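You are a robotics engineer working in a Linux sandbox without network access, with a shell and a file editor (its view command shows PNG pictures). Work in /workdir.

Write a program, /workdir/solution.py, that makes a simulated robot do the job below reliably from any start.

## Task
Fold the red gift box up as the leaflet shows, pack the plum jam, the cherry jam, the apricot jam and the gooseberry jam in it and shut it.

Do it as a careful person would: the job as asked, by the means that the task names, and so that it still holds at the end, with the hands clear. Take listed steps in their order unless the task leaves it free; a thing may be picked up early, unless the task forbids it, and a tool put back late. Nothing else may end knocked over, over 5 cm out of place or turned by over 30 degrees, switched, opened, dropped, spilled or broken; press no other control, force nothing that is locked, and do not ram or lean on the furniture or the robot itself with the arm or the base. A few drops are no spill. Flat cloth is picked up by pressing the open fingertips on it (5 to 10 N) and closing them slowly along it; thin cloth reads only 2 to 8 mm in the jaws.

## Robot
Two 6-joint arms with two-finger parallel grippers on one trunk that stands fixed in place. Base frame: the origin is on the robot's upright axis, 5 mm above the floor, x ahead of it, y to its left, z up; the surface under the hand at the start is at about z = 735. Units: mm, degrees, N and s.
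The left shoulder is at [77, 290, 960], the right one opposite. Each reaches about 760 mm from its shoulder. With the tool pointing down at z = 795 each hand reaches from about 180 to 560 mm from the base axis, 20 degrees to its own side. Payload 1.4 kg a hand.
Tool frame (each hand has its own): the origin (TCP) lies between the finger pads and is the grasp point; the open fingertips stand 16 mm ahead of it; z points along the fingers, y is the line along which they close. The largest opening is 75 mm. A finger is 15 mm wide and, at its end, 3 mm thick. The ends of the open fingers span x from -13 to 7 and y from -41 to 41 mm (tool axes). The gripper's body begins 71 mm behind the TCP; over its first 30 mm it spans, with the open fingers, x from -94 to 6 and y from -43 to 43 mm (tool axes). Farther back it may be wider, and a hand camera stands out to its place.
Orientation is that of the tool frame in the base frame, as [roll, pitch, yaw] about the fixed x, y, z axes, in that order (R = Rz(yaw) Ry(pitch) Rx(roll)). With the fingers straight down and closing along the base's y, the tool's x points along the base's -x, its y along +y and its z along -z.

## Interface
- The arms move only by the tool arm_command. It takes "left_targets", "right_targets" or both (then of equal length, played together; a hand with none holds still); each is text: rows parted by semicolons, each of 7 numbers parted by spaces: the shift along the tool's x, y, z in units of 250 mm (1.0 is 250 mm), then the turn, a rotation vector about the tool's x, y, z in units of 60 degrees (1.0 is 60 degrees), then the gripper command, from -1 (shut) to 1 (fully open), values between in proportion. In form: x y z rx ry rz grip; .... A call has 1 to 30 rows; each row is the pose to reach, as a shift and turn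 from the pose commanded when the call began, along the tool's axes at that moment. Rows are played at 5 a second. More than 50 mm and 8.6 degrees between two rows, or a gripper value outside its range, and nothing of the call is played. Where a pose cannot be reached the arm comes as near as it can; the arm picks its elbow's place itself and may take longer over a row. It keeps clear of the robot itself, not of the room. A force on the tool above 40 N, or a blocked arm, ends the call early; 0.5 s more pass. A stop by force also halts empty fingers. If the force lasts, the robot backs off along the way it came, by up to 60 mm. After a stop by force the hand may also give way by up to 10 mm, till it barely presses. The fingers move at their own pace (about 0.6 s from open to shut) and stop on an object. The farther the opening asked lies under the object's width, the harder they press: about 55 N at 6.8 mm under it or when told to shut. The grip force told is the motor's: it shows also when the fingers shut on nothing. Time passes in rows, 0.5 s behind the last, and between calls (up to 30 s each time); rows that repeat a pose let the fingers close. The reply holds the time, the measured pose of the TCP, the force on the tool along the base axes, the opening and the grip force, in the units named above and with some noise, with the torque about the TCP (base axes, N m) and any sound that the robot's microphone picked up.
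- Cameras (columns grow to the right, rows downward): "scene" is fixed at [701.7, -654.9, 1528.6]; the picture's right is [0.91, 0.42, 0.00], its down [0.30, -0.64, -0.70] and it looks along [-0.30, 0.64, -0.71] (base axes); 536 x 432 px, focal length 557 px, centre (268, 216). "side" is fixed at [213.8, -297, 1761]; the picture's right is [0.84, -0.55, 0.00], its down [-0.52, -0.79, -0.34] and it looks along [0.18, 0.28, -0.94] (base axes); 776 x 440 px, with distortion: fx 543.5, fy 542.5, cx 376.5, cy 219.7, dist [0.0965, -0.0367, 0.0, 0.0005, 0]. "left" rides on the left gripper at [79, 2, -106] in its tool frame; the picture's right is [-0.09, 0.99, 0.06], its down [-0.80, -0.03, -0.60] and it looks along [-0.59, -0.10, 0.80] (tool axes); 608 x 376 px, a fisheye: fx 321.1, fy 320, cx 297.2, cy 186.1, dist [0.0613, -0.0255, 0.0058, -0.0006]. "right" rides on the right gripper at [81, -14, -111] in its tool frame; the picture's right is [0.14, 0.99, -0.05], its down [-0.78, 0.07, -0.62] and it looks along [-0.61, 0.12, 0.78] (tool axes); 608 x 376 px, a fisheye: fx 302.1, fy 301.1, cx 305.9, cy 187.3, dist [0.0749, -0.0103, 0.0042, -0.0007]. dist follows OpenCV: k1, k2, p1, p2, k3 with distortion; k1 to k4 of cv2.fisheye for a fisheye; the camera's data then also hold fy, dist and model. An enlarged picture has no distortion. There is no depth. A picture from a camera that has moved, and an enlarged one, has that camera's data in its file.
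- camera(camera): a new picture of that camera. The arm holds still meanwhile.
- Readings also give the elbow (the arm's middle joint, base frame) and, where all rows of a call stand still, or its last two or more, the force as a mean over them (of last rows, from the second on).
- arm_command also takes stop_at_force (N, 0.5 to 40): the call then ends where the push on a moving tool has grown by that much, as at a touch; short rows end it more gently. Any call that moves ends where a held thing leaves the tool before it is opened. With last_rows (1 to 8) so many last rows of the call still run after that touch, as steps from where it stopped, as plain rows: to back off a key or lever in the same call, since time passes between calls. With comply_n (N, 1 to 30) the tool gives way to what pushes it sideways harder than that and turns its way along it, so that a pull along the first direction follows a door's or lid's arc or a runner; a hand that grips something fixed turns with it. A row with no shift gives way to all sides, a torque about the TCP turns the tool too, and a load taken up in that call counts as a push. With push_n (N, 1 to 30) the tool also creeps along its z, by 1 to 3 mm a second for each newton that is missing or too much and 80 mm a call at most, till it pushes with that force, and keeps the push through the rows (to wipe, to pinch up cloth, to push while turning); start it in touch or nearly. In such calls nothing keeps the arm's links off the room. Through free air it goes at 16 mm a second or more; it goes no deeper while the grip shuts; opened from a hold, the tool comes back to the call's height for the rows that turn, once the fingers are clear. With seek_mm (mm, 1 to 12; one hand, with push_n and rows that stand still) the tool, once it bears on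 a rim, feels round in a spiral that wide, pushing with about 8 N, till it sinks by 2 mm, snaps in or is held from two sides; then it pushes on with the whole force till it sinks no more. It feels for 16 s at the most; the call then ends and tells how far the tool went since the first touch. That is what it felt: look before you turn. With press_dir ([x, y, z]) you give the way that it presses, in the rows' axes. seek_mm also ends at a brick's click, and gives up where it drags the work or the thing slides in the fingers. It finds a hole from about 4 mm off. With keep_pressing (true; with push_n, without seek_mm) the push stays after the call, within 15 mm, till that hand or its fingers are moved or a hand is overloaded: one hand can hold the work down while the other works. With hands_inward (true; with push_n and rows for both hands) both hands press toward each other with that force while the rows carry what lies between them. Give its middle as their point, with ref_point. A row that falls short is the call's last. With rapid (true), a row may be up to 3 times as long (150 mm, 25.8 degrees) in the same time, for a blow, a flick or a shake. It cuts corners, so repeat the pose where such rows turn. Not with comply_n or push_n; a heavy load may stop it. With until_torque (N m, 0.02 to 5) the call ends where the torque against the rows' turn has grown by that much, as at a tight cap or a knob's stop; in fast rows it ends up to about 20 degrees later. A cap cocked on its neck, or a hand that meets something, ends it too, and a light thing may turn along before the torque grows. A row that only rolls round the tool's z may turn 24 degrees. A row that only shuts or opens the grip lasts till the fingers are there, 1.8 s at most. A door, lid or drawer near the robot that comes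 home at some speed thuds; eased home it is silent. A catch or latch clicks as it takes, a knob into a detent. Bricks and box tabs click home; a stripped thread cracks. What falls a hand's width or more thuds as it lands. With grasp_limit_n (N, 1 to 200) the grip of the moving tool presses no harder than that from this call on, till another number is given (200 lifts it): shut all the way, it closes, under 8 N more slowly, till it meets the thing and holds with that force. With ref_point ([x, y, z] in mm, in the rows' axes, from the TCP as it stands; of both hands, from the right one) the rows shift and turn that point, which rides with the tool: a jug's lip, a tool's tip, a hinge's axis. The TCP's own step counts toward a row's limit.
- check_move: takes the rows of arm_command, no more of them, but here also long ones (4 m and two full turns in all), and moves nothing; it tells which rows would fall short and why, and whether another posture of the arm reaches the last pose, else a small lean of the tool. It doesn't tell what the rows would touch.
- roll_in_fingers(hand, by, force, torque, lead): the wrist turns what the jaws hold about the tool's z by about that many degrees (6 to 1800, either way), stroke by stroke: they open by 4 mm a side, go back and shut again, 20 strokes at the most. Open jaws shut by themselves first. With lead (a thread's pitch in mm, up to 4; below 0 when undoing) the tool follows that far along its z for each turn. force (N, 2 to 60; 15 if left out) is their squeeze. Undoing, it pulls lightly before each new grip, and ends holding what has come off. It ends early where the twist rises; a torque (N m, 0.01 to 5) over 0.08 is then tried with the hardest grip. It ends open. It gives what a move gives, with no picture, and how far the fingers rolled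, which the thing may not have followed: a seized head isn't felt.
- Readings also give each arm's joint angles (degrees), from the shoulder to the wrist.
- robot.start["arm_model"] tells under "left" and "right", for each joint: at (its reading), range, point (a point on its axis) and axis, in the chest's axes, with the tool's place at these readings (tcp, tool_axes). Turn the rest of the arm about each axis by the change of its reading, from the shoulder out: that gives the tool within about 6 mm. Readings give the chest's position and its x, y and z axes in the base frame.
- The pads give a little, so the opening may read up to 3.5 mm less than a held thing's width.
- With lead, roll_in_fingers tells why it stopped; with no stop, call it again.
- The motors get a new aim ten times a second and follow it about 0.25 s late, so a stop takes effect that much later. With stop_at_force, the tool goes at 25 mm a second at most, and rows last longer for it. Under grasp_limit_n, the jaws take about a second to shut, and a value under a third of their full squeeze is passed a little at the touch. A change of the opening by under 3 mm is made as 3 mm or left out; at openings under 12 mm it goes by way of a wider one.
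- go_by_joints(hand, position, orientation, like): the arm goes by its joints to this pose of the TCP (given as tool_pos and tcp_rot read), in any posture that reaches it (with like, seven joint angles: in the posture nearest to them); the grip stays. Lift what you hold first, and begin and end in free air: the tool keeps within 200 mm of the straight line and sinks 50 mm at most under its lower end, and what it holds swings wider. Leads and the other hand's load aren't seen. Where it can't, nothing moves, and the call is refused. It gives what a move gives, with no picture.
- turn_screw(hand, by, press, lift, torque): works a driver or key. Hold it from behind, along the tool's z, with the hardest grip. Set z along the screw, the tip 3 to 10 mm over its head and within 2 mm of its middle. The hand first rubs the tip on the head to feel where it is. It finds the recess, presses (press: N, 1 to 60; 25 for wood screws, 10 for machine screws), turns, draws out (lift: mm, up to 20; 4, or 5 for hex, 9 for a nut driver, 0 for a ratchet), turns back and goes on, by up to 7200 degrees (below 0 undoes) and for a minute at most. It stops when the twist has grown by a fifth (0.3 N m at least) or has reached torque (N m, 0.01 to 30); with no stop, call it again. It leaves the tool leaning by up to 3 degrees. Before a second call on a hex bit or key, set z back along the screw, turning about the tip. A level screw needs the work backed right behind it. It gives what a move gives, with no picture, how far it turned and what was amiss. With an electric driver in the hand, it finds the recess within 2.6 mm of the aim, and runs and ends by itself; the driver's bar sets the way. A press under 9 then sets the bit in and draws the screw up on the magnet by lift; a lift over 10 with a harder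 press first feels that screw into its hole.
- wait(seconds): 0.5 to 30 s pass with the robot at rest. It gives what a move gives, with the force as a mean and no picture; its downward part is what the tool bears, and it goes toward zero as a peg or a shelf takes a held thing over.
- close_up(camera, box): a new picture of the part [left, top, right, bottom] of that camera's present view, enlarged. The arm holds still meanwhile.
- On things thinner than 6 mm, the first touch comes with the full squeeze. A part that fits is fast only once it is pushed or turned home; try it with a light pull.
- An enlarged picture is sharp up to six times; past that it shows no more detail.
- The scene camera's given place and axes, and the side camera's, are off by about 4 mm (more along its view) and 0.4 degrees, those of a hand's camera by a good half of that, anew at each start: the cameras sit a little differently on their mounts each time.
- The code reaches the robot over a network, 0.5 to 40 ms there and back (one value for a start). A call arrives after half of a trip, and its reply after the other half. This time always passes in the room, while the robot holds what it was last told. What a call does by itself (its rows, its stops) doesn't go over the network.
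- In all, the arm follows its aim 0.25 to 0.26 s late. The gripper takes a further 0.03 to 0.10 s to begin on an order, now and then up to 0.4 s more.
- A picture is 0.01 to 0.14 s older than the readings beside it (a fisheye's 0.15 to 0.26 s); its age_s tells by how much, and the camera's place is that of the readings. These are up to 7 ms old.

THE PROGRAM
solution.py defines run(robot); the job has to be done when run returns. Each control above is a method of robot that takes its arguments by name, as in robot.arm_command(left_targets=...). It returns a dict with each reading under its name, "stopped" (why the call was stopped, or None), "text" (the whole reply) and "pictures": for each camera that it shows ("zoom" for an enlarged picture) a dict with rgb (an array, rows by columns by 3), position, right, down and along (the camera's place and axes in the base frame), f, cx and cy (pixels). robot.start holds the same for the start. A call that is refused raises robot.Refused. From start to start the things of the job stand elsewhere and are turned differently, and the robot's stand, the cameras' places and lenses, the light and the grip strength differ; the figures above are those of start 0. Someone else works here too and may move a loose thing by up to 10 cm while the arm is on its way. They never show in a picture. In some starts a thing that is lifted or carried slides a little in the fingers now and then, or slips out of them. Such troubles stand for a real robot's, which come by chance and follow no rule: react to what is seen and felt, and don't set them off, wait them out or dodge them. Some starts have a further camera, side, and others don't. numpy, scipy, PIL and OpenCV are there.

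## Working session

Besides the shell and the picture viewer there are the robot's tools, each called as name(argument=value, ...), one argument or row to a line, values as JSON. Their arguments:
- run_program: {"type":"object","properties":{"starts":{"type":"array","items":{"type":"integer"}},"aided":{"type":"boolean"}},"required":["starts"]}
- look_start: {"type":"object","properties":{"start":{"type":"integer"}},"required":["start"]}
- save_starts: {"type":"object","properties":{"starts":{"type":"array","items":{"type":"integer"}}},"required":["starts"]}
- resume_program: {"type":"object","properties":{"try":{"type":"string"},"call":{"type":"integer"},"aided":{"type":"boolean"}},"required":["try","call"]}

Start 0 reads:
t: 0.0
left_tool_pos: [306.0, 130.1, 968.8]
left_tcp_rot: [-179.5, -0.4, 179.7]
left_wrist_force: [0.7, 1.0, -0.2]
left_ft_torque: [-0.06, -0.01, 0.01]
left_finger_gap: 75.1
left_finger_force: 0.2
left_joint angles: [30.1, 14.1, 0.0, 91.3, 74.7, 89.4, 29.7]
left_elbow: [133.1, 258.0, 1216.1]
right_tool_pos: [334.7, -511.8, 948.2]
right_tcp_rot: [-179.0, 0.4, 179.4]
right_wrist_force: [0.2, -0.7, 0.4]
right_ft_torque: [-0.01, 0.02, -0.01]
right_finger_gap: 75.1
right_finger_force: 0.0
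right_joint angles: [-33.4, 24.0, 0.0, 82.6, 72.6, 90.6, -32.8]
right_elbow: [166.0, -370.1, 1200.8]
chest position: [-0.0, -0.1, 960.0]
chest axes: [[1.0, 0.0, 0.0], [0.0, 1.0, 0.0], [0.0, 0.0, 1.0]]
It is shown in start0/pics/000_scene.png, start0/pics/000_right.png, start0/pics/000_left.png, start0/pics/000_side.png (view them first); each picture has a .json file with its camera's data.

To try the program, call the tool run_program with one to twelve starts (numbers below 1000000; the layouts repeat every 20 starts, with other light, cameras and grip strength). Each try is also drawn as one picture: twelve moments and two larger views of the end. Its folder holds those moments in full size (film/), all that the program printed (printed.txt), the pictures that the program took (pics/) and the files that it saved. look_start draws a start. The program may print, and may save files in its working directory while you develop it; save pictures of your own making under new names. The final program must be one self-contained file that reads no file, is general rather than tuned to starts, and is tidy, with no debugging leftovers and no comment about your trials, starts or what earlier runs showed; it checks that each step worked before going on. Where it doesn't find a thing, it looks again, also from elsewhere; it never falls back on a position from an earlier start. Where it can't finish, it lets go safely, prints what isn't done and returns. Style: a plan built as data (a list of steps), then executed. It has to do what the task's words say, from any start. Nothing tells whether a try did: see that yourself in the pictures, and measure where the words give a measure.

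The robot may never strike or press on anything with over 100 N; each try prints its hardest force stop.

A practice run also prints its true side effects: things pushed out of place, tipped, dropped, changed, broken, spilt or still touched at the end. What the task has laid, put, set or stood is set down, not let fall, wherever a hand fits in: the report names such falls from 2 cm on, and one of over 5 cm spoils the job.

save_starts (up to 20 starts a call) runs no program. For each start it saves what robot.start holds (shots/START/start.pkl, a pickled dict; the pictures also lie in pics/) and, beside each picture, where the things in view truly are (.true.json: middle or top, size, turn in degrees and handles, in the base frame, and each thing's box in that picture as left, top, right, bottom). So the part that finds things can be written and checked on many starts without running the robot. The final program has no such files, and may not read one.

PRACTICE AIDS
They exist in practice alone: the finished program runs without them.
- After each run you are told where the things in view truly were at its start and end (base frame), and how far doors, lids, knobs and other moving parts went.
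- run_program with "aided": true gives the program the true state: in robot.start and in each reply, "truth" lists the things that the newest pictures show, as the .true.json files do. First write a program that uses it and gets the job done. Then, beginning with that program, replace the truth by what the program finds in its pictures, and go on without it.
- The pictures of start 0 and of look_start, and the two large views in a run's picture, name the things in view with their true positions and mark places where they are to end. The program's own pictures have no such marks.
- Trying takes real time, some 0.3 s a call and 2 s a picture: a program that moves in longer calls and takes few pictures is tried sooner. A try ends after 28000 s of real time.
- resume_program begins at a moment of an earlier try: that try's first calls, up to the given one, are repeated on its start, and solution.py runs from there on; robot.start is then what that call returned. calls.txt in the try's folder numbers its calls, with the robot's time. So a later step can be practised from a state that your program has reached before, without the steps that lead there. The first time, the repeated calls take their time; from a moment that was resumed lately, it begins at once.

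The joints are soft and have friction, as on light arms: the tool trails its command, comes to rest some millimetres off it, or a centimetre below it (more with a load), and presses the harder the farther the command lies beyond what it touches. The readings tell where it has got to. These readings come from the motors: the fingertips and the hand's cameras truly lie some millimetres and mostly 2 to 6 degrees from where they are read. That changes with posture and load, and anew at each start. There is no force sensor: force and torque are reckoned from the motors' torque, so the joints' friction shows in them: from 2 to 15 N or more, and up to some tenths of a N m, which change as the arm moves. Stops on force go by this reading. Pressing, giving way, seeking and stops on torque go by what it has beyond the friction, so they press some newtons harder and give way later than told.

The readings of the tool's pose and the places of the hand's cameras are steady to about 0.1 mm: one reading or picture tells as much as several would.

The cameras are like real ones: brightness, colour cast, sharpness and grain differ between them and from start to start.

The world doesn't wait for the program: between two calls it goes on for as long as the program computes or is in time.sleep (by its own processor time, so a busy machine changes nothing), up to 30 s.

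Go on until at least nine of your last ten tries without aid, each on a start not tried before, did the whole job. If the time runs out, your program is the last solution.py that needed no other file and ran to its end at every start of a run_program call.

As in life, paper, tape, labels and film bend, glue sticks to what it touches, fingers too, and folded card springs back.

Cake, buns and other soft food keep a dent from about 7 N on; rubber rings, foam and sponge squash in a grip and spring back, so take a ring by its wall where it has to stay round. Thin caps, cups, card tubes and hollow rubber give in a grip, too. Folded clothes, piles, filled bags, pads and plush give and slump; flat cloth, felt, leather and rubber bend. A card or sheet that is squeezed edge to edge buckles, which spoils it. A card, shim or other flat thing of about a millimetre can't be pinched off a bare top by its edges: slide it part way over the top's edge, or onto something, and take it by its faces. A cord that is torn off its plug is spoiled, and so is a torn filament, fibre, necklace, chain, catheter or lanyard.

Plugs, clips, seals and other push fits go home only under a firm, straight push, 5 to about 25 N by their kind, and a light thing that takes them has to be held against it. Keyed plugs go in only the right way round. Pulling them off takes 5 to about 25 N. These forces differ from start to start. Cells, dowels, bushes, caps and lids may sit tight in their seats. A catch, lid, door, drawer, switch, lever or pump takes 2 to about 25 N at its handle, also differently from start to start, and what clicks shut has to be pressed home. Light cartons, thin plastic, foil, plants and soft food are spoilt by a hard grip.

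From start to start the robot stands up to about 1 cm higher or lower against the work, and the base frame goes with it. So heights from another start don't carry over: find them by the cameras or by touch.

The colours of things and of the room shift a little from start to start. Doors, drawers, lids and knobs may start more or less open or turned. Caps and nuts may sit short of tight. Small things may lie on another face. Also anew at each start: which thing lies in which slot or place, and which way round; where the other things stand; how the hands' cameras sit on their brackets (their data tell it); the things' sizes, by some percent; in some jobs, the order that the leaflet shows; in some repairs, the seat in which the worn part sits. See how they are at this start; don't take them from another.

```bash
cd /workdir; ls -laR . | head -50; cat start0/pics/*.json; nproc; free -g; python3 -c "import cv2, numpy, scipy; print(cv2.__version__, numpy.__version__, scipy.__version__)"
```

```text
.:
total 16
drwxr-xr-x  4 agent agent 4096 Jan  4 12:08 .
drwxr-xr-x 22 root  root  4096 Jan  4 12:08 ..
drwxr-xr-x  2 agent agent 4096 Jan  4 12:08 pics
drwxr-xr-x  3 agent agent 4096 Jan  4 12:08 start0

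./pics:
total 8
drwxr-xr-x 2 agent agent 4096 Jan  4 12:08 .
drwxr-xr-x 4 agent agent 4096 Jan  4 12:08 ..

./start0:
total 12
drwxr-xr-x 3 agent agent 4096 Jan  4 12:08 .
drwxr-xr-x 4 agent agent 4096 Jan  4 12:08 ..
drwxr-xr-x 2 agent agent 4096 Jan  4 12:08 pics

./start0/pics:
total 1492
drwxr-xr-x 2 agent agent   4096 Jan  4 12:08 .
drwxr-xr-x 3 agent agent   4096 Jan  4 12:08 ..
-rw-r--r-- 1 agent agent    275 Jan  1  1970 000_left.json
-rw-r--r-- 1 agent agent 348413 Jan  1  1970 000_left.png
-rw-r--r-- 1 agent agent    272 Jan  1  1970 000_right.json
-rw-r--r-- 1 agent agent 275265 Jan  1  1970 000_right.png
-rw-r--r-- 1 agent agent    193 Jan  1  1970 000_scene.json
-rw-r--r-- 1 agent agent 340381 Jan  1  1970 000_scene.png
-rw-r--r-- 1 agent agent    271 Jan  1  1970 000_side.json
-rw-r--r-- 1 agent agent 527742 Jan  1  1970 000_side.png
{"position": [228.5, 133.9, 1076.3], "right": [0.0939, 0.9928, -0.0744], "down": [0.8039, -0.0316, 0.5938], "along": [0.5872, -0.1155, -0.8012], "f": 321.1, "cx": 297.2, "cy": 186.1, "fy": 320.0, "dist": [0.0613, -0.0255, 0.0058, -0.0006], "model": "fisheye", "age_s": 0.178}{"position": [252.5, -522.8, 1059.9], "right": [-0.1243, 0.9917, 0.0325], "down": [0.7755, 0.0766, 0.6266], "along": [0.619, 0.103, -0.7786], "f": 302.1, "cx": 305.9, "cy": 187.3, "fy": 301.1, "dist": [0.0749, -0.0103, 0.0042, -0.0007], "model": "fisheye", "age_s": 0.184}{"position": [701.7, -654.9, 1528.6], "right": [0.906, 0.4233, 0.0], "down": [0.3006, -0.6434, -0.7041], "along": [-0.298, 0.6379, -0.7101], "f": 557.0, "cx": 268.0, "cy": 216.0, "age_s": 0.04}{"position": [213.8, -297.0, 1761.0], "right": [0.8362, -0.5484, 0.0], "down": [-0.5165, -0.7877, -0.3357], "along": [0.1841, 0.2807, -0.942], "f": 543.5, "cx": 376.5, "cy": 219.7, "fy": 542.5, "dist":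 [0.0965, -0.0367, 0.0, 0.0005, 0], "model": "radial", "age_s": 0.053}2
               total        used        free      shared  buff/cache   available
Mem:               3           0           3           0           0           3
Swap:              0           0           0
4.12.0 2.3.5 1.16.1
```

View /workdir/start0/pics/000_scene.png

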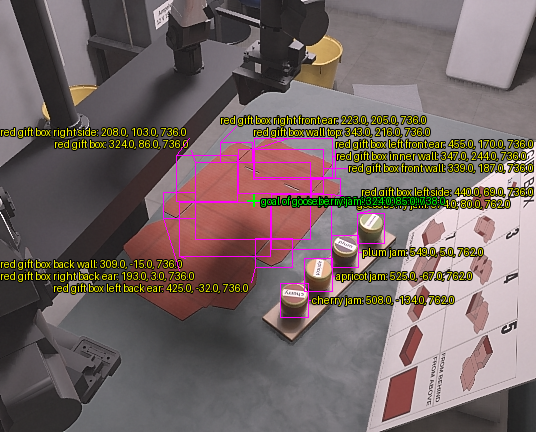

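View /workdir/start0/pics/000_side.png

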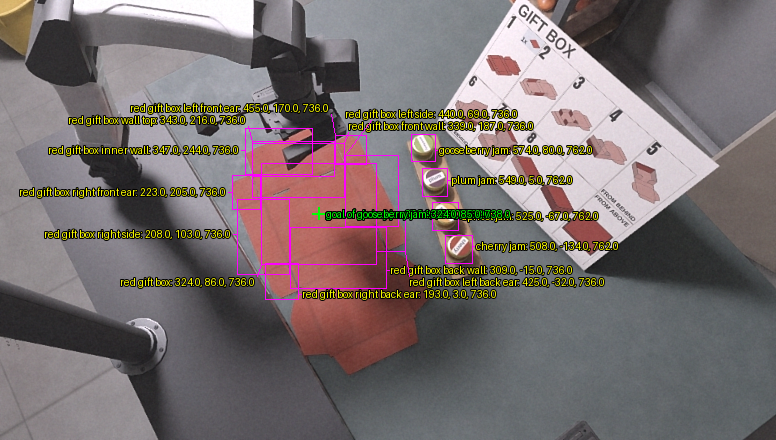

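View /workdir/start0/pics/000_left.png

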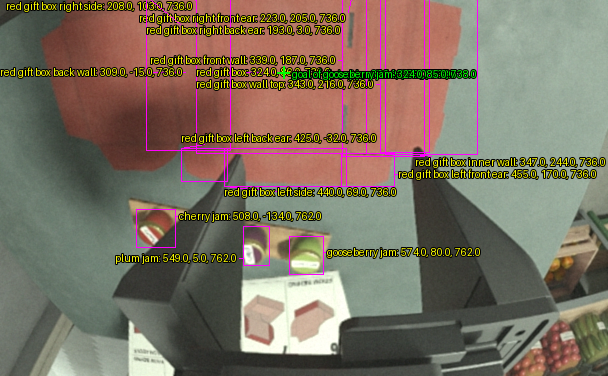

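View /workdir/start0/pics/000_right.png

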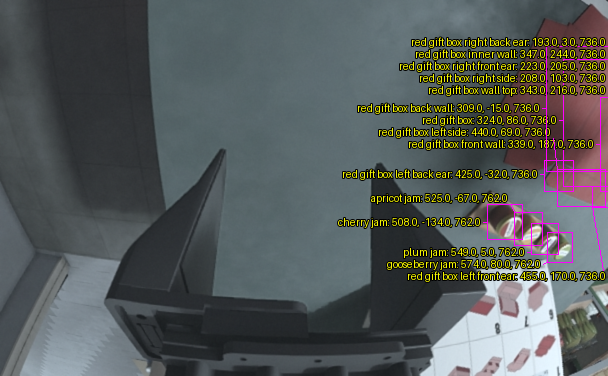

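save_starts(
  starts=[0,1,2,3,4,5,6,7,8,9,10,11,12,13,14,15,16,17,18,19],
)

```text
shots/0: start.pkl, pics/000_scene.true.json, pics/000_right.true.json, pics/000_left.true.json, pics/000_side.true.json
shots/1: start.pkl, pics/000_scene.true.json, pics/000_right.true.json, pics/000_left.true.json, pics/000_side.true.json
shots/2: start.pkl, pics/000_scene.true.json, pics/000_right.true.json, pics/000_left.true.json, pics/000_side.true.json
shots/3: start.pkl, pics/000_scene.true.json, pics/000_right.true.json, pics/000_left.true.json, pics/000_side.true.json
shots/4: start.pkl, pics/000_scene.true.json, pics/000_right.true.json, pics/000_left.true.json, pics/000_side.true.json
shots/5: start.pkl, pics/000_scene.true.json, pics/000_right.true.json, pics/000_left.true.json, pics/000_side.true.json
shots/6: start.pkl, pics/000_scene.true.json, pics/000_right.true.json, pics/000_left.true.json, pics/000_side.true.json
shots/7: start.pkl, pics/000_scene.true.json, pics/000_right.true.json, pics/000_left.true.json, pics/000_side.true.json
shots/8: start.pkl, pics/000_scene.true.json, pics/000_right.true.json, pics/000_left.true.json, pics/000_side.true.json
shots/9: start.pkl, pics/000_scene.true.json, pics/000_right.true.json, pics/000_left.true.json, pics/000_side.true.json
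shots/10: start.pkl, pics/000_scene.true.json, pics/000_right.true.json, pics/000_left.true.json, pics/000_side.true.json
shots/11: start.pkl, pics/000_scene.true.json, pics/000_right.true.json, pics/000_left.true.json, pics/000_side.true.json
shots/12: start.pkl, pics/000_scene.true.json, pics/000_right.true.json, pics/000_left.true.json, pics/000_side.true.json
shots/13: start.pkl, pics/000_scene.true.json, pics/000_right.true.json, pics/000_left.true.json, pics/000_side.true.json
shots/14: start.pkl, pics/000_scene.true.json, pics/000_right.true.json, pics/000_left.true.json, pics/000_side.true.json
shots/15: start.pkl, pics/000_scene.true.json, pics/000_right.true.json, pics/000_left.true.json, pics/000_side.true.json
shots/16: start.pkl, pics/000_scene.true.json, pics/000_right.true.json, pics/000_left.true.json, pics/000_side.true.json
shots/17: start.pkl, pics/000_scene.true.json, pics/000_right.true.json, pics/000_left.true.json, pics/000_side.true.json
shots/18: start.pkl, pics/000_scene.true.json, pics/000_right.true.json, pics/000_left.true.json, pics/000_side.true.json
shots/19: start.pkl, pics/000_scene.true.json, pics/000_right.true.json, pics/000_left.true.json, pics/000_side.true.json
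```

```bash
cd /workdir; ls shots/0 shots/0/pics; cat shots/0/pics/000_scene.true.json; python3 -c "
import pickle
d=pickle.load(open('shots/0/start.pkl','rb'))
for k,v in d.items():
    if k=='pictures':
        for c,p in v.items(): print(c,{a:(b.shape if a=='rgb' else b) for a,b in p.items()})
    else: print(k,v)
"
```

```text
shots/0:
pics
start.pkl

shots/0/pics:
000_left.json
000_left.png
000_left.true.json
000_right.json
000_right.png
000_right.true.json
000_scene.json
000_scene.png
000_scene.true.json
000_side.json
000_side.png
000_side.true.json
{"time_s": 0.0, "things": [{"name": "red gift box", "centre": [324.0, 86.0, 736.0], "size": [183.0, 153.0, 3.0], "yaw": 172.0, "tilt": 0, "foot_top_z": [735.0, 738.0], "box": [195, 162, 310, 239]}, {"name": "plum jam", "centre": [549.0, 5.0, 762.0], "size": [46.0, 46.0, 38.0], "yaw": -7.0, "tilt": 0, "foot_top_z": [743.0, 781.0], "box": [331, 235, 358, 267]}, {"name": "red gift box inside", "top": [324.0, 85.0, 738.0], "size": [156.0, 116.0], "yaw": 172.0}, {"name": "cherry jam", "centre": [508.0, -134.0, 762.0], "size": [46.0, 46.0, 38.0], "yaw": -163.0, "tilt": 0, "foot_top_z": [743.0, 781.0], "box": [280, 283, 308, 317]}, {"name": "apricot jam", "centre": [525.0, -67.0, 762.0], "size": [46.0, 46.0, 38.0], "yaw": -78.0, "tilt": 0, "foot_top_z": [743.0, 781.0], "box": [304, 258, 332, 291]}, {"name": "gooseberry jam", "centre": [574.0, 80.0, 762.0], "size": [46.0, 46.0, 38.0], "yaw": -99.0, "tilt": 0, "foot_top_z": [743.0, 781.0], "box": [357, 213, 384, 243]}, {"name": "red gift box front wall", "centre": [339.0, 187.0, 736.0], "moves": "turns", "axis": [0.99, -0.15, 0.0], "pivot": [335.0, 162.0, 736.0], "now": -0.0, "shut_open": [90.0, 0.0], "box": [238, 149, 323, 193]}, {"name": "red gift box wall top", "centre": [343.0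, 216.0, 736.0], "moves": "turns", "axis": [0.99, -0.15, 0.0], "pivot": [343.0, 212.0, 736.0], "now": -0.0, "shut_open": [90.0, 0.0], "box": [253, 149, 323, 179]}, {"name": "red gift box right side", "centre": [208.0, 103.0, 736.0], "moves": "turns", "axis": [0.15, 0.99, 0.0], "pivot": [233.0, 100.0, 736.0], "now": 0.0, "shut_open": [90.0, 0.0], "box": [176, 155, 237, 201]}, {"name": "red gift box right front ear", "centre": [223.0, 205.0, 736.0], "handles": [[231.0, 227.0, 736.0]], "moves": "turns", "axis": [0.99, -0.15, 0.0], "pivot": [218.0, 176.0, 736.0], "now": -0.0, "shut_open": [90.0, 0.0], "box": [220, 142, 252, 162]}, {"name": "red gift box inner wall", "centre": [347.0, 244.0, 736.0], "handles": [[350.0, 261.0, 736.0]], "moves": "turns", "axis": [0.99, -0.15, 0.0], "pivot": [344.0, 219.0, 736.0], "now": -0.0, "shut_open": [90.0, 0.0], "box": [254, 138, 332, 177]}, {"name": "red gift box left side", "centre": [440.0, 69.0, 736.0], "moves": "turns", "axis": [-0.15, -0.99, 0.0], "pivot": [414.0, 73.0, 736.0], "now": 0.0, "shut_open": [90.0, 0.0], "box": [271, 194, 331, 249]}, {"name": "red gift box back wall", "centre": [309.0, -15.0, 736.0], "moves": "turns", "axis": [-0.99, 0.15, 0.0], "pivot": [313.0, 10.0, 736.0], "now": -0.0, "shut_open": [90.0, 0.0], "box": [179, 202, 270, 256]}, {"name": "red gift box left front ear", "centre": [455.0, 170.0, 736.0], "handles": [[448.0, 194.0, 736.0]], "moves": "turns", "axis": [0.99, -0.15, 0.0], "pivot": [451.0, 141.0, 736.0], "now": -0.0, "shut_open": [90.0, 0.0], "box": [311, 178, 340, 203]}, {"name": "red gift box right back ear", "centre": [193.0, 3.0, 736.0], "handles": [[194.0, -20.0, 736.0]], "moves": "turns", "axis": [-0.99, 0.15, 0.0], "pivot": [197.0, 31.0, 736.0], "now": 0.0, "shut_open": [90.0, 0.0], "box": [163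, 192, 195, 218]}, {"name": "red gift box left back ear", "centre": [425.0, -32.0, 736.0], "handles": [[411.0, -52.0, 736.0]], "moves": "turns", "axis": [-0.99, 0.15, 0.0], "pivot": [430.0, -4.0, 736.0], "now": 0.0, "shut_open": [90.0, 0.0], "box": [255, 238, 292, 267]}]}stopped None
text t: 0.0
left_tool_pos: [306.0, 130.1, 968.8]
left_tcp_rot: [-179.5, -0.4, 179.7]
left_wrist_force: [0.7, 1.0, -0.2]
left_ft_torque: [-0.06, -0.01, 0.01]
left_finger_gap: 75.1
left_finger_force: 0.2
left_joint angles: [30.1, 14.1, 0.0, 91.3, 74.7, 89.4, 29.7]
left_elbow: [133.1, 258.0, 1216.1]
right_tool_pos: [334.7, -511.8, 948.2]
right_tcp_rot: [-179.0, 0.4, 179.4]
right_wrist_force: [0.2, -0.7, 0.4]
right_ft_torque: [-0.01, 0.02, -0.01]
right_finger_gap: 75.1
right_finger_force: 0.0
right_joint angles: [-33.4, 24.0, 0.0, 82.6, 72.6, 90.6, -32.8]
right_elbow: [166.0, -370.1, 1200.8]
chest position: [-0.0, -0.1, 960.0]
chest axes: [[1.0, 0.0, 0.0], [0.0, 1.0, 0.0], [0.0, 0.0, 1.0]]
t 0.0
left_tool_pos [306.0, 130.1, 968.8]
left_tcp_rot [-179.5, -0.4, 179.7]
left_wrist_force [0.7, 1.0, -0.2]
left_ft_torque [-0.06, -0.01, 0.01]
left_finger_gap 75.1
left_finger_force 0.2
left_joint angles [30.1, 14.1, 0.0, 91.3, 74.7, 89.4, 29.7]
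left_elbow [133.1, 258.0, 1216.1]
right_tool_pos [334.7, -511.8, 948.2]
right_tcp_rot [-179.0, 0.4, 179.4]
right_wrist_force [0.2, -0.7, 0.4]
right_ft_torque [-0.01, 0.02, -0.01]
right_finger_gap 75.1
right_finger_force 0.0
right_joint angles [-33.4, 24.0, 0.0, 82.6, 72.6, 90.6, -32.8]
right_elbow [166.0, -370.1, 1200.8]
chest position [-0.0, -0.1, 960.0]
chest axes [[1.0, 0.0, 0.0], [0.0, 1.0, 0.0], [0.0, 0.0, 1.0]]
scene {'position': array([ 701.7, -654.9, 1528.6]), 'right': array([0.906 , 0.4233, 0.    ]), 'down': array([ 0.3006, -0.6434, -0.7041]), 'along': array([-0.298 ,  0.6379, -0.7101]), 'f': 557.0, 'cx': 268.0, 'cy': 216.0, 'age_s': 0.04, 'rgb': (432, 536, 3)}
right {'position': array([ 252.5, -522.8, 1059.9]), 'right': array([-0.1243,  0.9917,  0.0325]), 'down': array([0.7755, 0.0766, 0.6266]), 'along': array([ 0.619 ,  0.103 , -0.7786]), 'f': 302.1, 'cx': 305.9, 'cy': 187.3, 'fy': 301.1, 'dist': array([ 0.0749, -0.0103,  0.0042, -0.0007]), 'model': 'fisheye', 'age_s': 0.184, 'rgb': (376, 608, 3)}
left {'position': array([ 228.5,  133.9, 1076.3]), 'right': array([ 0.0939,  0.9928, -0.0744]), 'down': array([ 0.8039, -0.0316,  0.5938]), 'along': array([ 0.5872, -0.1155, -0.8012]), 'f': 321.1, 'cx': 297.2, 'cy': 186.1, 'fy': 320.0, 'dist': array([ 0.0613, -0.0255,  0.0058, -0.0006]), 'model': 'fisheye', 'age_s': 0.178, 'rgb': (376, 608, 3)}
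side {'position': array([ 213.8, -297. , 1761. ]), 'right': array([ 0.8362, -0.5484,  0.    ]), 'down': array([-0.5165, -0.7877, -0.3357]), 'along': array([ 0.1841,  0.2807, -0.942 ]), 'f': 543.5, 'cx': 376.5, 'cy': 219.7, 'fy': 542.5, 'dist': array([ 0.0965, -0.0367,  0.    ,  0.0005,  0.    ]), 'model': 'radial', 'age_s': 0.053, 'rgb': (440, 776, 3)}
arm_model {'left': {'at': [30.06, 14.12, 0.0, 91.25, 74.69, 89.35, 29.71], 'range': [[-148.0, 173.0], [-88.0, 118.0], [0.0, 0.0], [2.0, 175.0], [-88.0, 88.0], [2.0, 178.0], [-118.0, 118.0]], 'point': [[60.0, 300.0, -40.9], [77.3, 290.0, 0.0], [77.3, 290.0, 0.0], [133.0, 257.7, 256.0], [351.3, 131.4, 248.9], [385.4, 111.7, 174.9], [351.0, 131.1, 139.6]], 'axis': [[0.0, 0.0, -1.0], [0.5009, 0.8655, 0.0], [0.0, 0.0, 0.0], [0.5009, 0.8655, 0.0], [0.5009, 0.8655, 0.0], [0.8655, -0.5009, -0.0011], [0.0066, 0.0092, 0.9999]], 'slides': [False, False, False, False, False, False, False], 'tcp': [306.1, 130.2, 8.9], 'tool_axes': [[-1.0, 0.006, 0.0066], [0.006, 0.9999, -0.0093], [-0.0066, -0.0092, -0.9999]]}, 'right': {'at': [-33.39, 23.99, 0.0, 82.58, 72.57, 90.6, -32.81], 'range': [[-148.0, 173.0], [-88.0, 118.0], [0.0, 0.0], [2.0, 175.0], [-88.0, 88.0], [2.0, 178.0], [-118.0, 118.0]], 'point': [[60.0, -300.0, -40.9], [76.7, -311.0, 0.0], [76.7, -311.0, 0.0], [166.4, -370.1, 241.2], [376.7, -508.7, 228.8], [410.6, -531.1, 155.4], [377.9, -509.9, 119.5]], 'axis': [[0.0, 0.0, 1.0], [0.5503, 0.835, 0.0], [0.0, 0.0, 0.0], [0.5503, 0.835, 0.0], [0.5503, 0.835, 0.0], [-0.8349, 0.5503, -0.0149], [0.0067, -0.0169, -0.9998]], 'slides': [False, False, False, False, False, False, False], 'tcp': [334.7, -511.7, -11.8], 'tool_axes': [[-0.9999, 0.0102, -0.0069], [0.0103, 0.9998, -0.0168], [0.0067, -0.0169, -0.9998]]}}
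```

```bash
cd /workdir; cat > mont.py <<'E'
import sys,pickle,numpy as np,cv2
ims=[]
for s in range(20):
    d=pickle.load(open(f'shots/{s}/start.pkl','rb'))
    im=d['pictures']['scene']['rgb'][:,:,::-1].copy()
    print(s,im.shape,list(d['pictures']),d['pictures']['scene']['position'],d['pictures']['scene']['f'],d['left_tool_pos'],d['right_tool_pos'])
    im=cv2.resize(im,(480,388))
    cv2.putText(im,str(s),(5,25),0,0.9,(0,255,255),2)
    ims.append(im)
cv2.imwrite('m1.png',np.vstack([np.hstack(ims[i*4:i*4+4]) for i in range(3)]))
cv2.imwrite('m2.png',np.vstack([np.hstack(ims[i*4:i*4+4]) for i in range(3,5)]))
E
python3 mont.py
```

```text
0 (432, 536, 3) ['scene', 'right', 'left', 'side'] [ 701.7 -654.9 1528.6] 557.0 [306.0, 130.1, 968.8] [334.7, -511.8, 948.2]
1 (432, 536, 3) ['scene', 'right', 'left', 'side'] [ -99.5  510.9 1580.6] 593.5 [366.2, 458.6, 951.9] [379.5, -323.7, 947.2]
2 (432, 536, 3) ['scene', 'right', 'left', 'side'] [ 489.6  457.1 1559.4] 537.9 [301.2, 143.7, 988.3] [298.2, -145.3, 977.8]
3 (432, 536, 3) ['scene', 'right', 'left', 'side'] [ -17.2 -978.9 1612.9] 593.5 [314.9, 103.4, 944.8] [291.0, -161.7, 979.6]
4 (432, 536, 3) ['scene', 'right', 'left', 'side'] [ 515.4 -643.5 1638.4] 593.5 [333.8, 212.4, 942.6] [350.7, -493.0, 944.0]
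5 (432, 536, 3) ['scene', 'right', 'left', 'side'] [ 221.  -735.3 1356.3] 476.2 [349.0, 486.6, 951.0] [299.4, -142.5, 1000.3]
6 (432, 536, 3) ['scene', 'right', 'left', 'side'] [ 144.5 1101.  1895.9] 593.5 [320.2, 82.1, 946.9] [335.5, -302.7, 972.4]
7 (432, 536, 3) ['scene', 'right', 'left', 'side'] [1089.4 -306.1 1801.7] 593.5 [341.9, 197.9, 959.3] [310.7, -118.2, 959.4]
8 (432, 536, 3) ['scene', 'right', 'left', 'side'] [ 964.4 -456.4 1499.3] 507.9 [278.8, 433.4, 995.7] [370.1, -251.3, 951.6]
9 (432, 536, 3) ['scene', 'right', 'left', 'side'] [ 958.1 -311.4 1491.2] 499.4 [269.6, 43.4, 997.1] [314.2, -238.0, 956.7]
10 (432, 536, 3) ['scene', 'right', 'left', 'side'] [ 773.9 -552.7 1565.1] 525.0 [316.1, 99.0, 956.6] [298.9, -144.8, 998.9]
11 (432, 536, 3) ['scene', 'right', 'left', 'side'] [1009.8  502.4 1637.9] 593.5 [302.3, 143.0, 983.4] [353.2, -171.9, 944.3]
12 (432, 536, 3) ['scene', 'right', 'left', 'side'] [ -183.1 -1014.5  1507.5] 593.5 [348.0, 183.8, 953.2] [311.7, -111.1, 953.4]
13 (432, 536, 3) ['scene', 'right', 'left', 'side'] [ 450.8  564.9 1395. ] 492.8 [266.5, 47.0, 959.9] [295.5, -261.2, 1004.5]
14 (432, 536, 3) ['scene', 'right', 'left', 'side'] [ 214.5 -564.8 1443.1] 430.4 [307.8, 249.7, 969.7] [262.8, -60.4, 984.1]
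15 (432, 536, 3) ['scene', 'right', 'left', 'side'] [ 274.5 -713.8 1346.9] 486.0 [365.9, 147.9, 943.3] [349.1, -181.2, 942.8]
16 (432, 536, 3) ['scene', 'right', 'left', 'side'] [ 390.8  516.9 1487. ] 476.4 [267.4, 55.6, 945.9] [383.7, -212.9, 945.8]
17 (432, 536, 3) ['scene', 'right', 'left', 'side'] [ 121.   541.8 1398.9] 460.1 [272.4, 2.3, 958.7] [302.5, -251.2, 955.7]
18 (432, 536, 3) ['scene', 'right', 'left', 'side'] [  41.1  975.4 1488.8] 593.5 [314.0, 103.0, 945.1] [296.2, -151.5, 985.3]
19 (432, 536, 3) ['scene', 'right', 'left', 'side'] [ 156.3 -781.9 1331.6] 505.5 [269.8, 37.5, 957.2] [315.0, -284.4, 989.5]
```

View /workdir/m1.png

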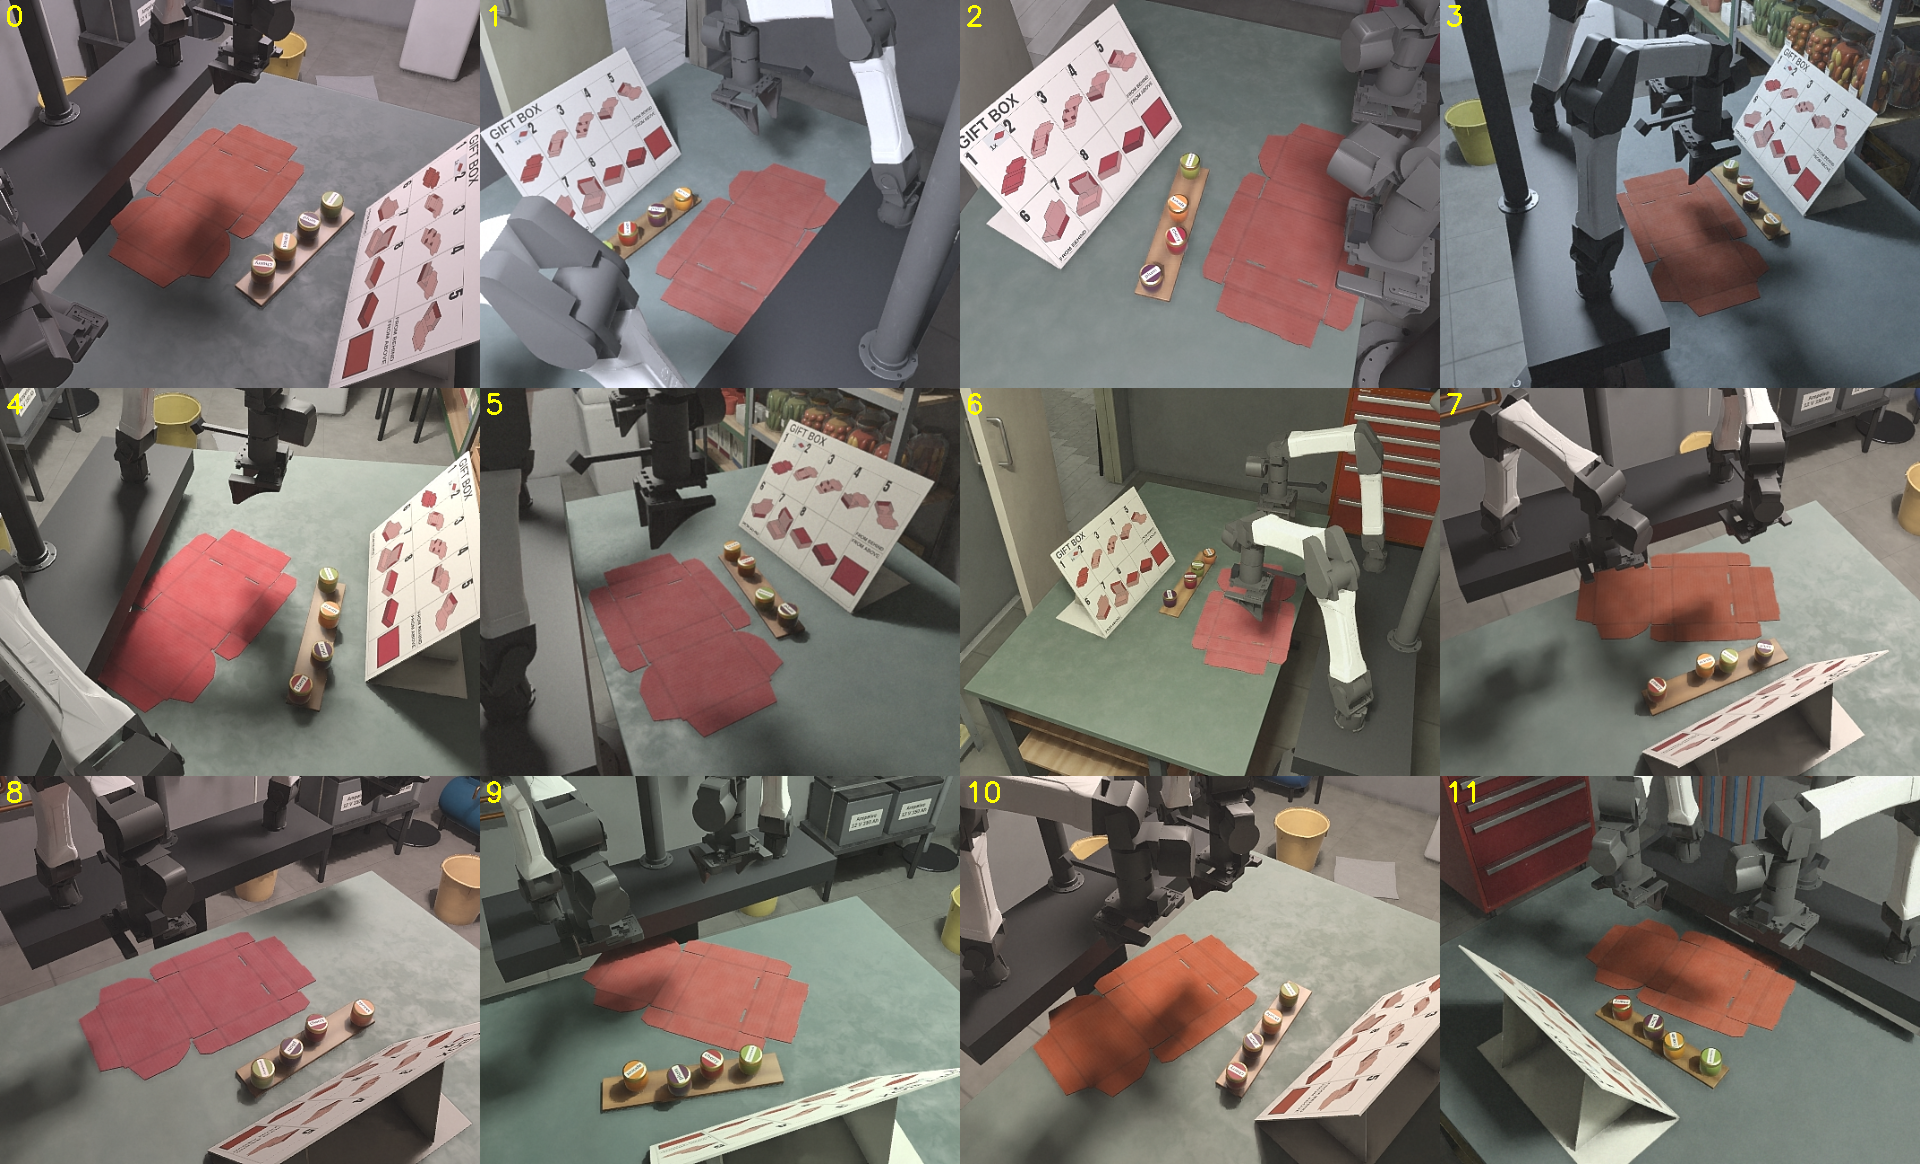

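View /workdir/m2.png

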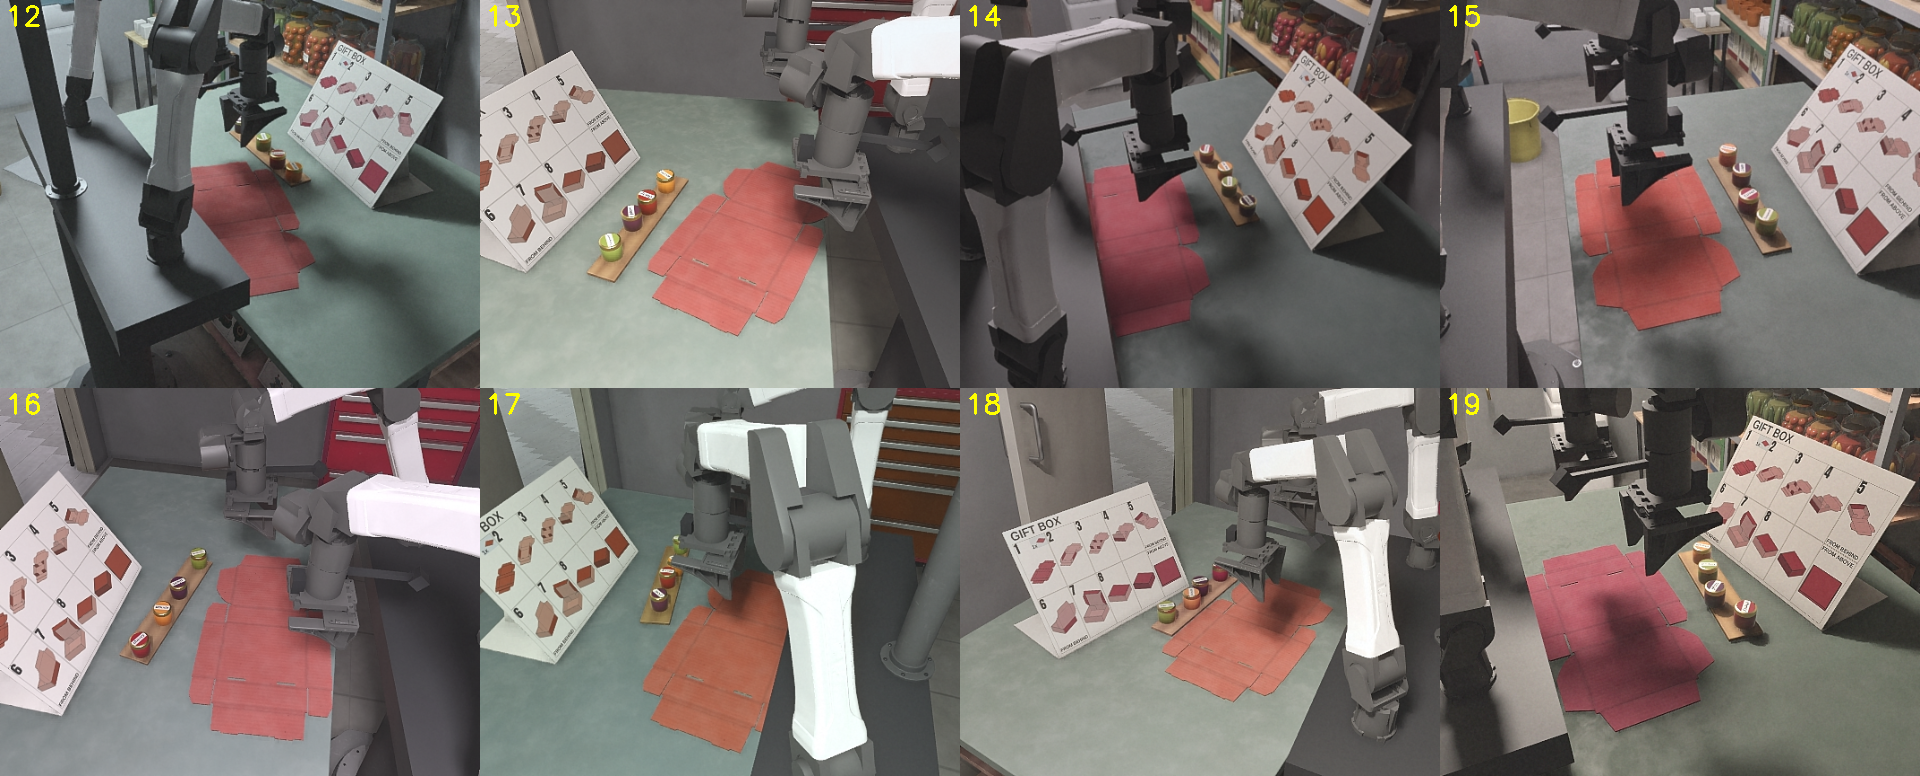

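```bash
cd /workdir; cat > tr.py <<'E'
import json,glob,numpy as np
def truth(s):
    T={}
    for f in glob.glob(f'/workdir/shots/{s}/pics/*.true.json'):
        for t in json.load(open(f))['things']:
            T[t['name']]=t
    return T
if __name__=='__main__':
    names=set()
    for s in range(20):
        T=truth(s); names|=set(T)
        b=T['red gift box']
        print(s,b['centre'],b['size'],b['yaw'],T['red gift box inside']['size'],[(n[:3],T[n]['centre']) for n in T if 'jam' in n],T['plum jam']['size'])
    print(names)
E
python3 tr.py
```

```text
0 [324.0, 86.0, 736.0] [183.0, 153.0, 3.0] 172.0 [156.0, 116.0] [('plu', [549.0, 5.0, 762.0]), ('che', [508.0, -134.0, 762.0]), ('apr', [525.0, -67.0, 762.0]), ('goo', [574.0, 80.0, 762.0])] [46.0, 46.0, 38.0]
1 [309.0, -135.0, 738.0] [183.0, 153.0, 3.0] -174.0 [156.0, 116.0] [('plu', [514.0, -102.0, 764.0]), ('che', [527.0, -22.0, 764.0]), ('apr', [500.0, -177.0, 764.0]), ('goo', [527.0, 50.0, 764.0]), ('jam', [526.0, -69.0, 741.0])] [43.0, 43.0, 38.0]
2 [430.0, -27.0, 746.0] [183.0, 153.0, 3.0] 171.0 [156.0, 116.0] [('plu', [665.0, 123.0, 774.0]), ('che', [643.0, 38.0, 774.0]), ('apr', [658.0, -33.0, 774.0]), ('goo', [662.0, -141.0, 774.0])] [41.0, 41.0, 43.0]
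3 [318.0, -25.0, 735.0] [183.0, 153.0, 3.0] -178.0 [156.0, 116.0] [('plu', [503.0, -66.0, 760.0]), ('che', [516.0, -2.0, 760.0]), ('apr', [513.0, -160.0, 760.0]), ('goo', [510.0, 77.0, 760.0])] [43.0, 43.0, 38.0]
4 [304.0, 98.0, 734.0] [183.0, 153.0, 3.0] 158.0 [156.0, 116.0] [('plu', [554.0, -39.0, 761.0]), ('che', [523.0, -123.0, 761.0]), ('apr', [557.0, 64.0, 761.0]), ('goo', [544.0, 160.0, 761.0])] [43.0, 43.0, 43.0]
5 [335.0, -51.0, 740.0] [183.0, 153.0, 3.0] -171.0 [156.0, 116.0] [('plu', [555.0, -185.0, 765.0]), ('che', [538.0, -4.0, 765.0]), ('apr', [529.0, 65.0, 765.0]), ('goo', [531.0, -124.0, 765.0])] [42.0, 42.0, 37.0]
6 [398.0, -44.0, 736.0] [183.0, 153.0, 3.0] -175.0 [156.0, 116.0] [('plu', [649.0, -51.0, 763.0]), ('che', [618.0, -156.0, 763.0]), ('apr', [601.0, -302.0, 763.0]), ('goo', [616.0, -222.0, 763.0])] [45.0, 45.0, 40.0]
7 [341.0, 108.0, 750.0] [183.0, 153.0, 3.0] 157.0 [156.0, 116.0] [('plu', [568.0, 149.0, 778.0]), ('che', [556.0, -110.0, 778.0]), ('apr', [545.0, 11.0, 778.0]), ('goo', [556.0, 64.0, 778.0])] [41.0, 41.0, 42.0]
8 [399.0, -92.0, 742.0] [183.0, 153.0, 3.0] 175.0 [156.0, 116.0] [('plu', [629.0, -99.0, 768.0]), ('che', [613.0, -22.0, 768.0]), ('apr', [638.0, 81.0, 768.0]), ('goo', [634.0, -171.0, 768.0])] [44.0, 44.0, 39.0]
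9 [355.0, -14.0, 748.0] [183.0, 153.0, 3.0] 133.0 [156.0, 116.0] [('plu', [538.0, -191.0, 776.0]), ('che', [535.0, -124.0, 776.0]), ('apr', [494.0, -259.0, 776.0]), ('goo', [559.0, -54.0, 776.0])] [44.0, 44.0, 42.0]
10 [323.0, -49.0, 747.0] [183.0, 153.0, 3.0] 166.0 [156.0, 116.0] [('plu', [550.0, -83.0, 772.0]), ('che', [560.0, -159.0, 772.0]), ('apr', [551.0, -11.0, 772.0]), ('goo', [545.0, 73.0, 772.0])] [41.0, 41.0, 37.0]
11 [284.0, -33.0, 735.0] [183.0, 153.0, 3.0] -166.0 [156.0, 116.0] [('plu', [500.0, -18.0, 762.0]), ('che', [505.0, -108.0, 762.0]), ('apr', [508.0, 47.0, 762.0]), ('goo', [491.0, 129.0, 762.0])] [44.0, 44.0, 42.0]
12 [312.0, -80.0, 744.0] [183.0, 153.0, 3.0] 164.0 [156.0, 116.0] [('plu', [515.0, 226.0, 770.0]), ('che', [502.0, 5.0, 770.0]), ('apr', [504.0, -70.0, 770.0]), ('goo', [518.0, 103.0, 770.0])] [44.0, 44.0, 39.0]
13 [421.0, -75.0, 748.0] [183.0, 153.0, 3.0] 154.0 [156.0, 116.0] [('plu', [645.0, -130.0, 775.0]), ('che', [621.0, -183.0, 775.0]), ('apr', [591.0, -260.0, 775.0]), ('goo', [670.0, -44.0, 775.0])] [42.0, 42.0, 41.0]
14 [258.0, 101.0, 735.0] [183.0, 153.0, 3.0] 176.0 [156.0, 116.0] [('plu', [521.0, 6.0, 763.0]), ('che', [492.0, 224.0, 763.0]), ('apr', [514.0, 139.0, 763.0]), ('goo', [504.0, 81.0, 763.0])] [41.0, 41.0, 41.0]
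15 [425.0, 3.0, 733.0] [183.0, 153.0, 3.0] 177.0 [156.0, 116.0] [('plu', [651.0, -5.0, 760.0]), ('che', [626.0, -93.0, 760.0]), ('apr', [653.0, 79.0, 760.0]), ('goo', [634.0, -163.0, 760.0])] [43.0, 43.0, 42.0]
16 [386.0, -31.0, 736.0] [183.0, 153.0, 3.0] 179.0 [156.0, 116.0] [('plu', [597.0, -182.0, 763.0]), ('che', [645.0, -10.0, 763.0]), ('apr', [617.0, -100.0, 763.0]), ('goo', [566.0, -290.0, 763.0])] [41.0, 41.0, 41.0]
17 [267.0, -5.0, 747.0] [183.0, 153.0, 3.0] 175.0 [156.0, 116.0] [('plu', [469.0, -108.0, 775.0]), ('che', [484.0, -193.0, 775.0]), ('apr', [485.0, -245.0, 775.0]), ('goo', [509.0, -343.0, 775.0])] [40.0, 40.0, 42.0]
18 [394.0, 39.0, 735.0] [183.0, 153.0, 3.0] 173.0 [156.0, 116.0] [('plu', [569.0, -99.0, 762.0]), ('che', [554.0, -194.0, 762.0]), ('apr', [562.0, -36.0, 762.0]), ('goo', [588.0, 46.0, 762.0])] [45.0, 45.0, 41.0]
19 [297.0, -62.0, 746.0] [183.0, 153.0, 3.0] -179.0 [156.0, 116.0] [('plu', [498.0, -173.0, 773.0]), ('che', [522.0, -250.0, 773.0]), ('apr', [538.0, -32.0, 773.0]), ('goo', [518.0, -101.0, 773.0])] [41.0, 41.0, 41.0]
{'red gift box lid', 'red gift box inner wall', 'red gift box inside', 'gooseberry jam', 'plum jam', 'apricot jam', 'red gift box back wall', 'red gift box right front ear', 'red gift box left back ear', 'red gift box right back ear', 'red gift box left lid wing', 'red gift box left front ear', 'jam board', 'red gift box front wall', 'red gift box lid flap', 'red gift box left side', 'red gift box right lid wing', 'red gift box', 'red gift box right side', 'red gift box wall top', 'cherry jam'}
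```

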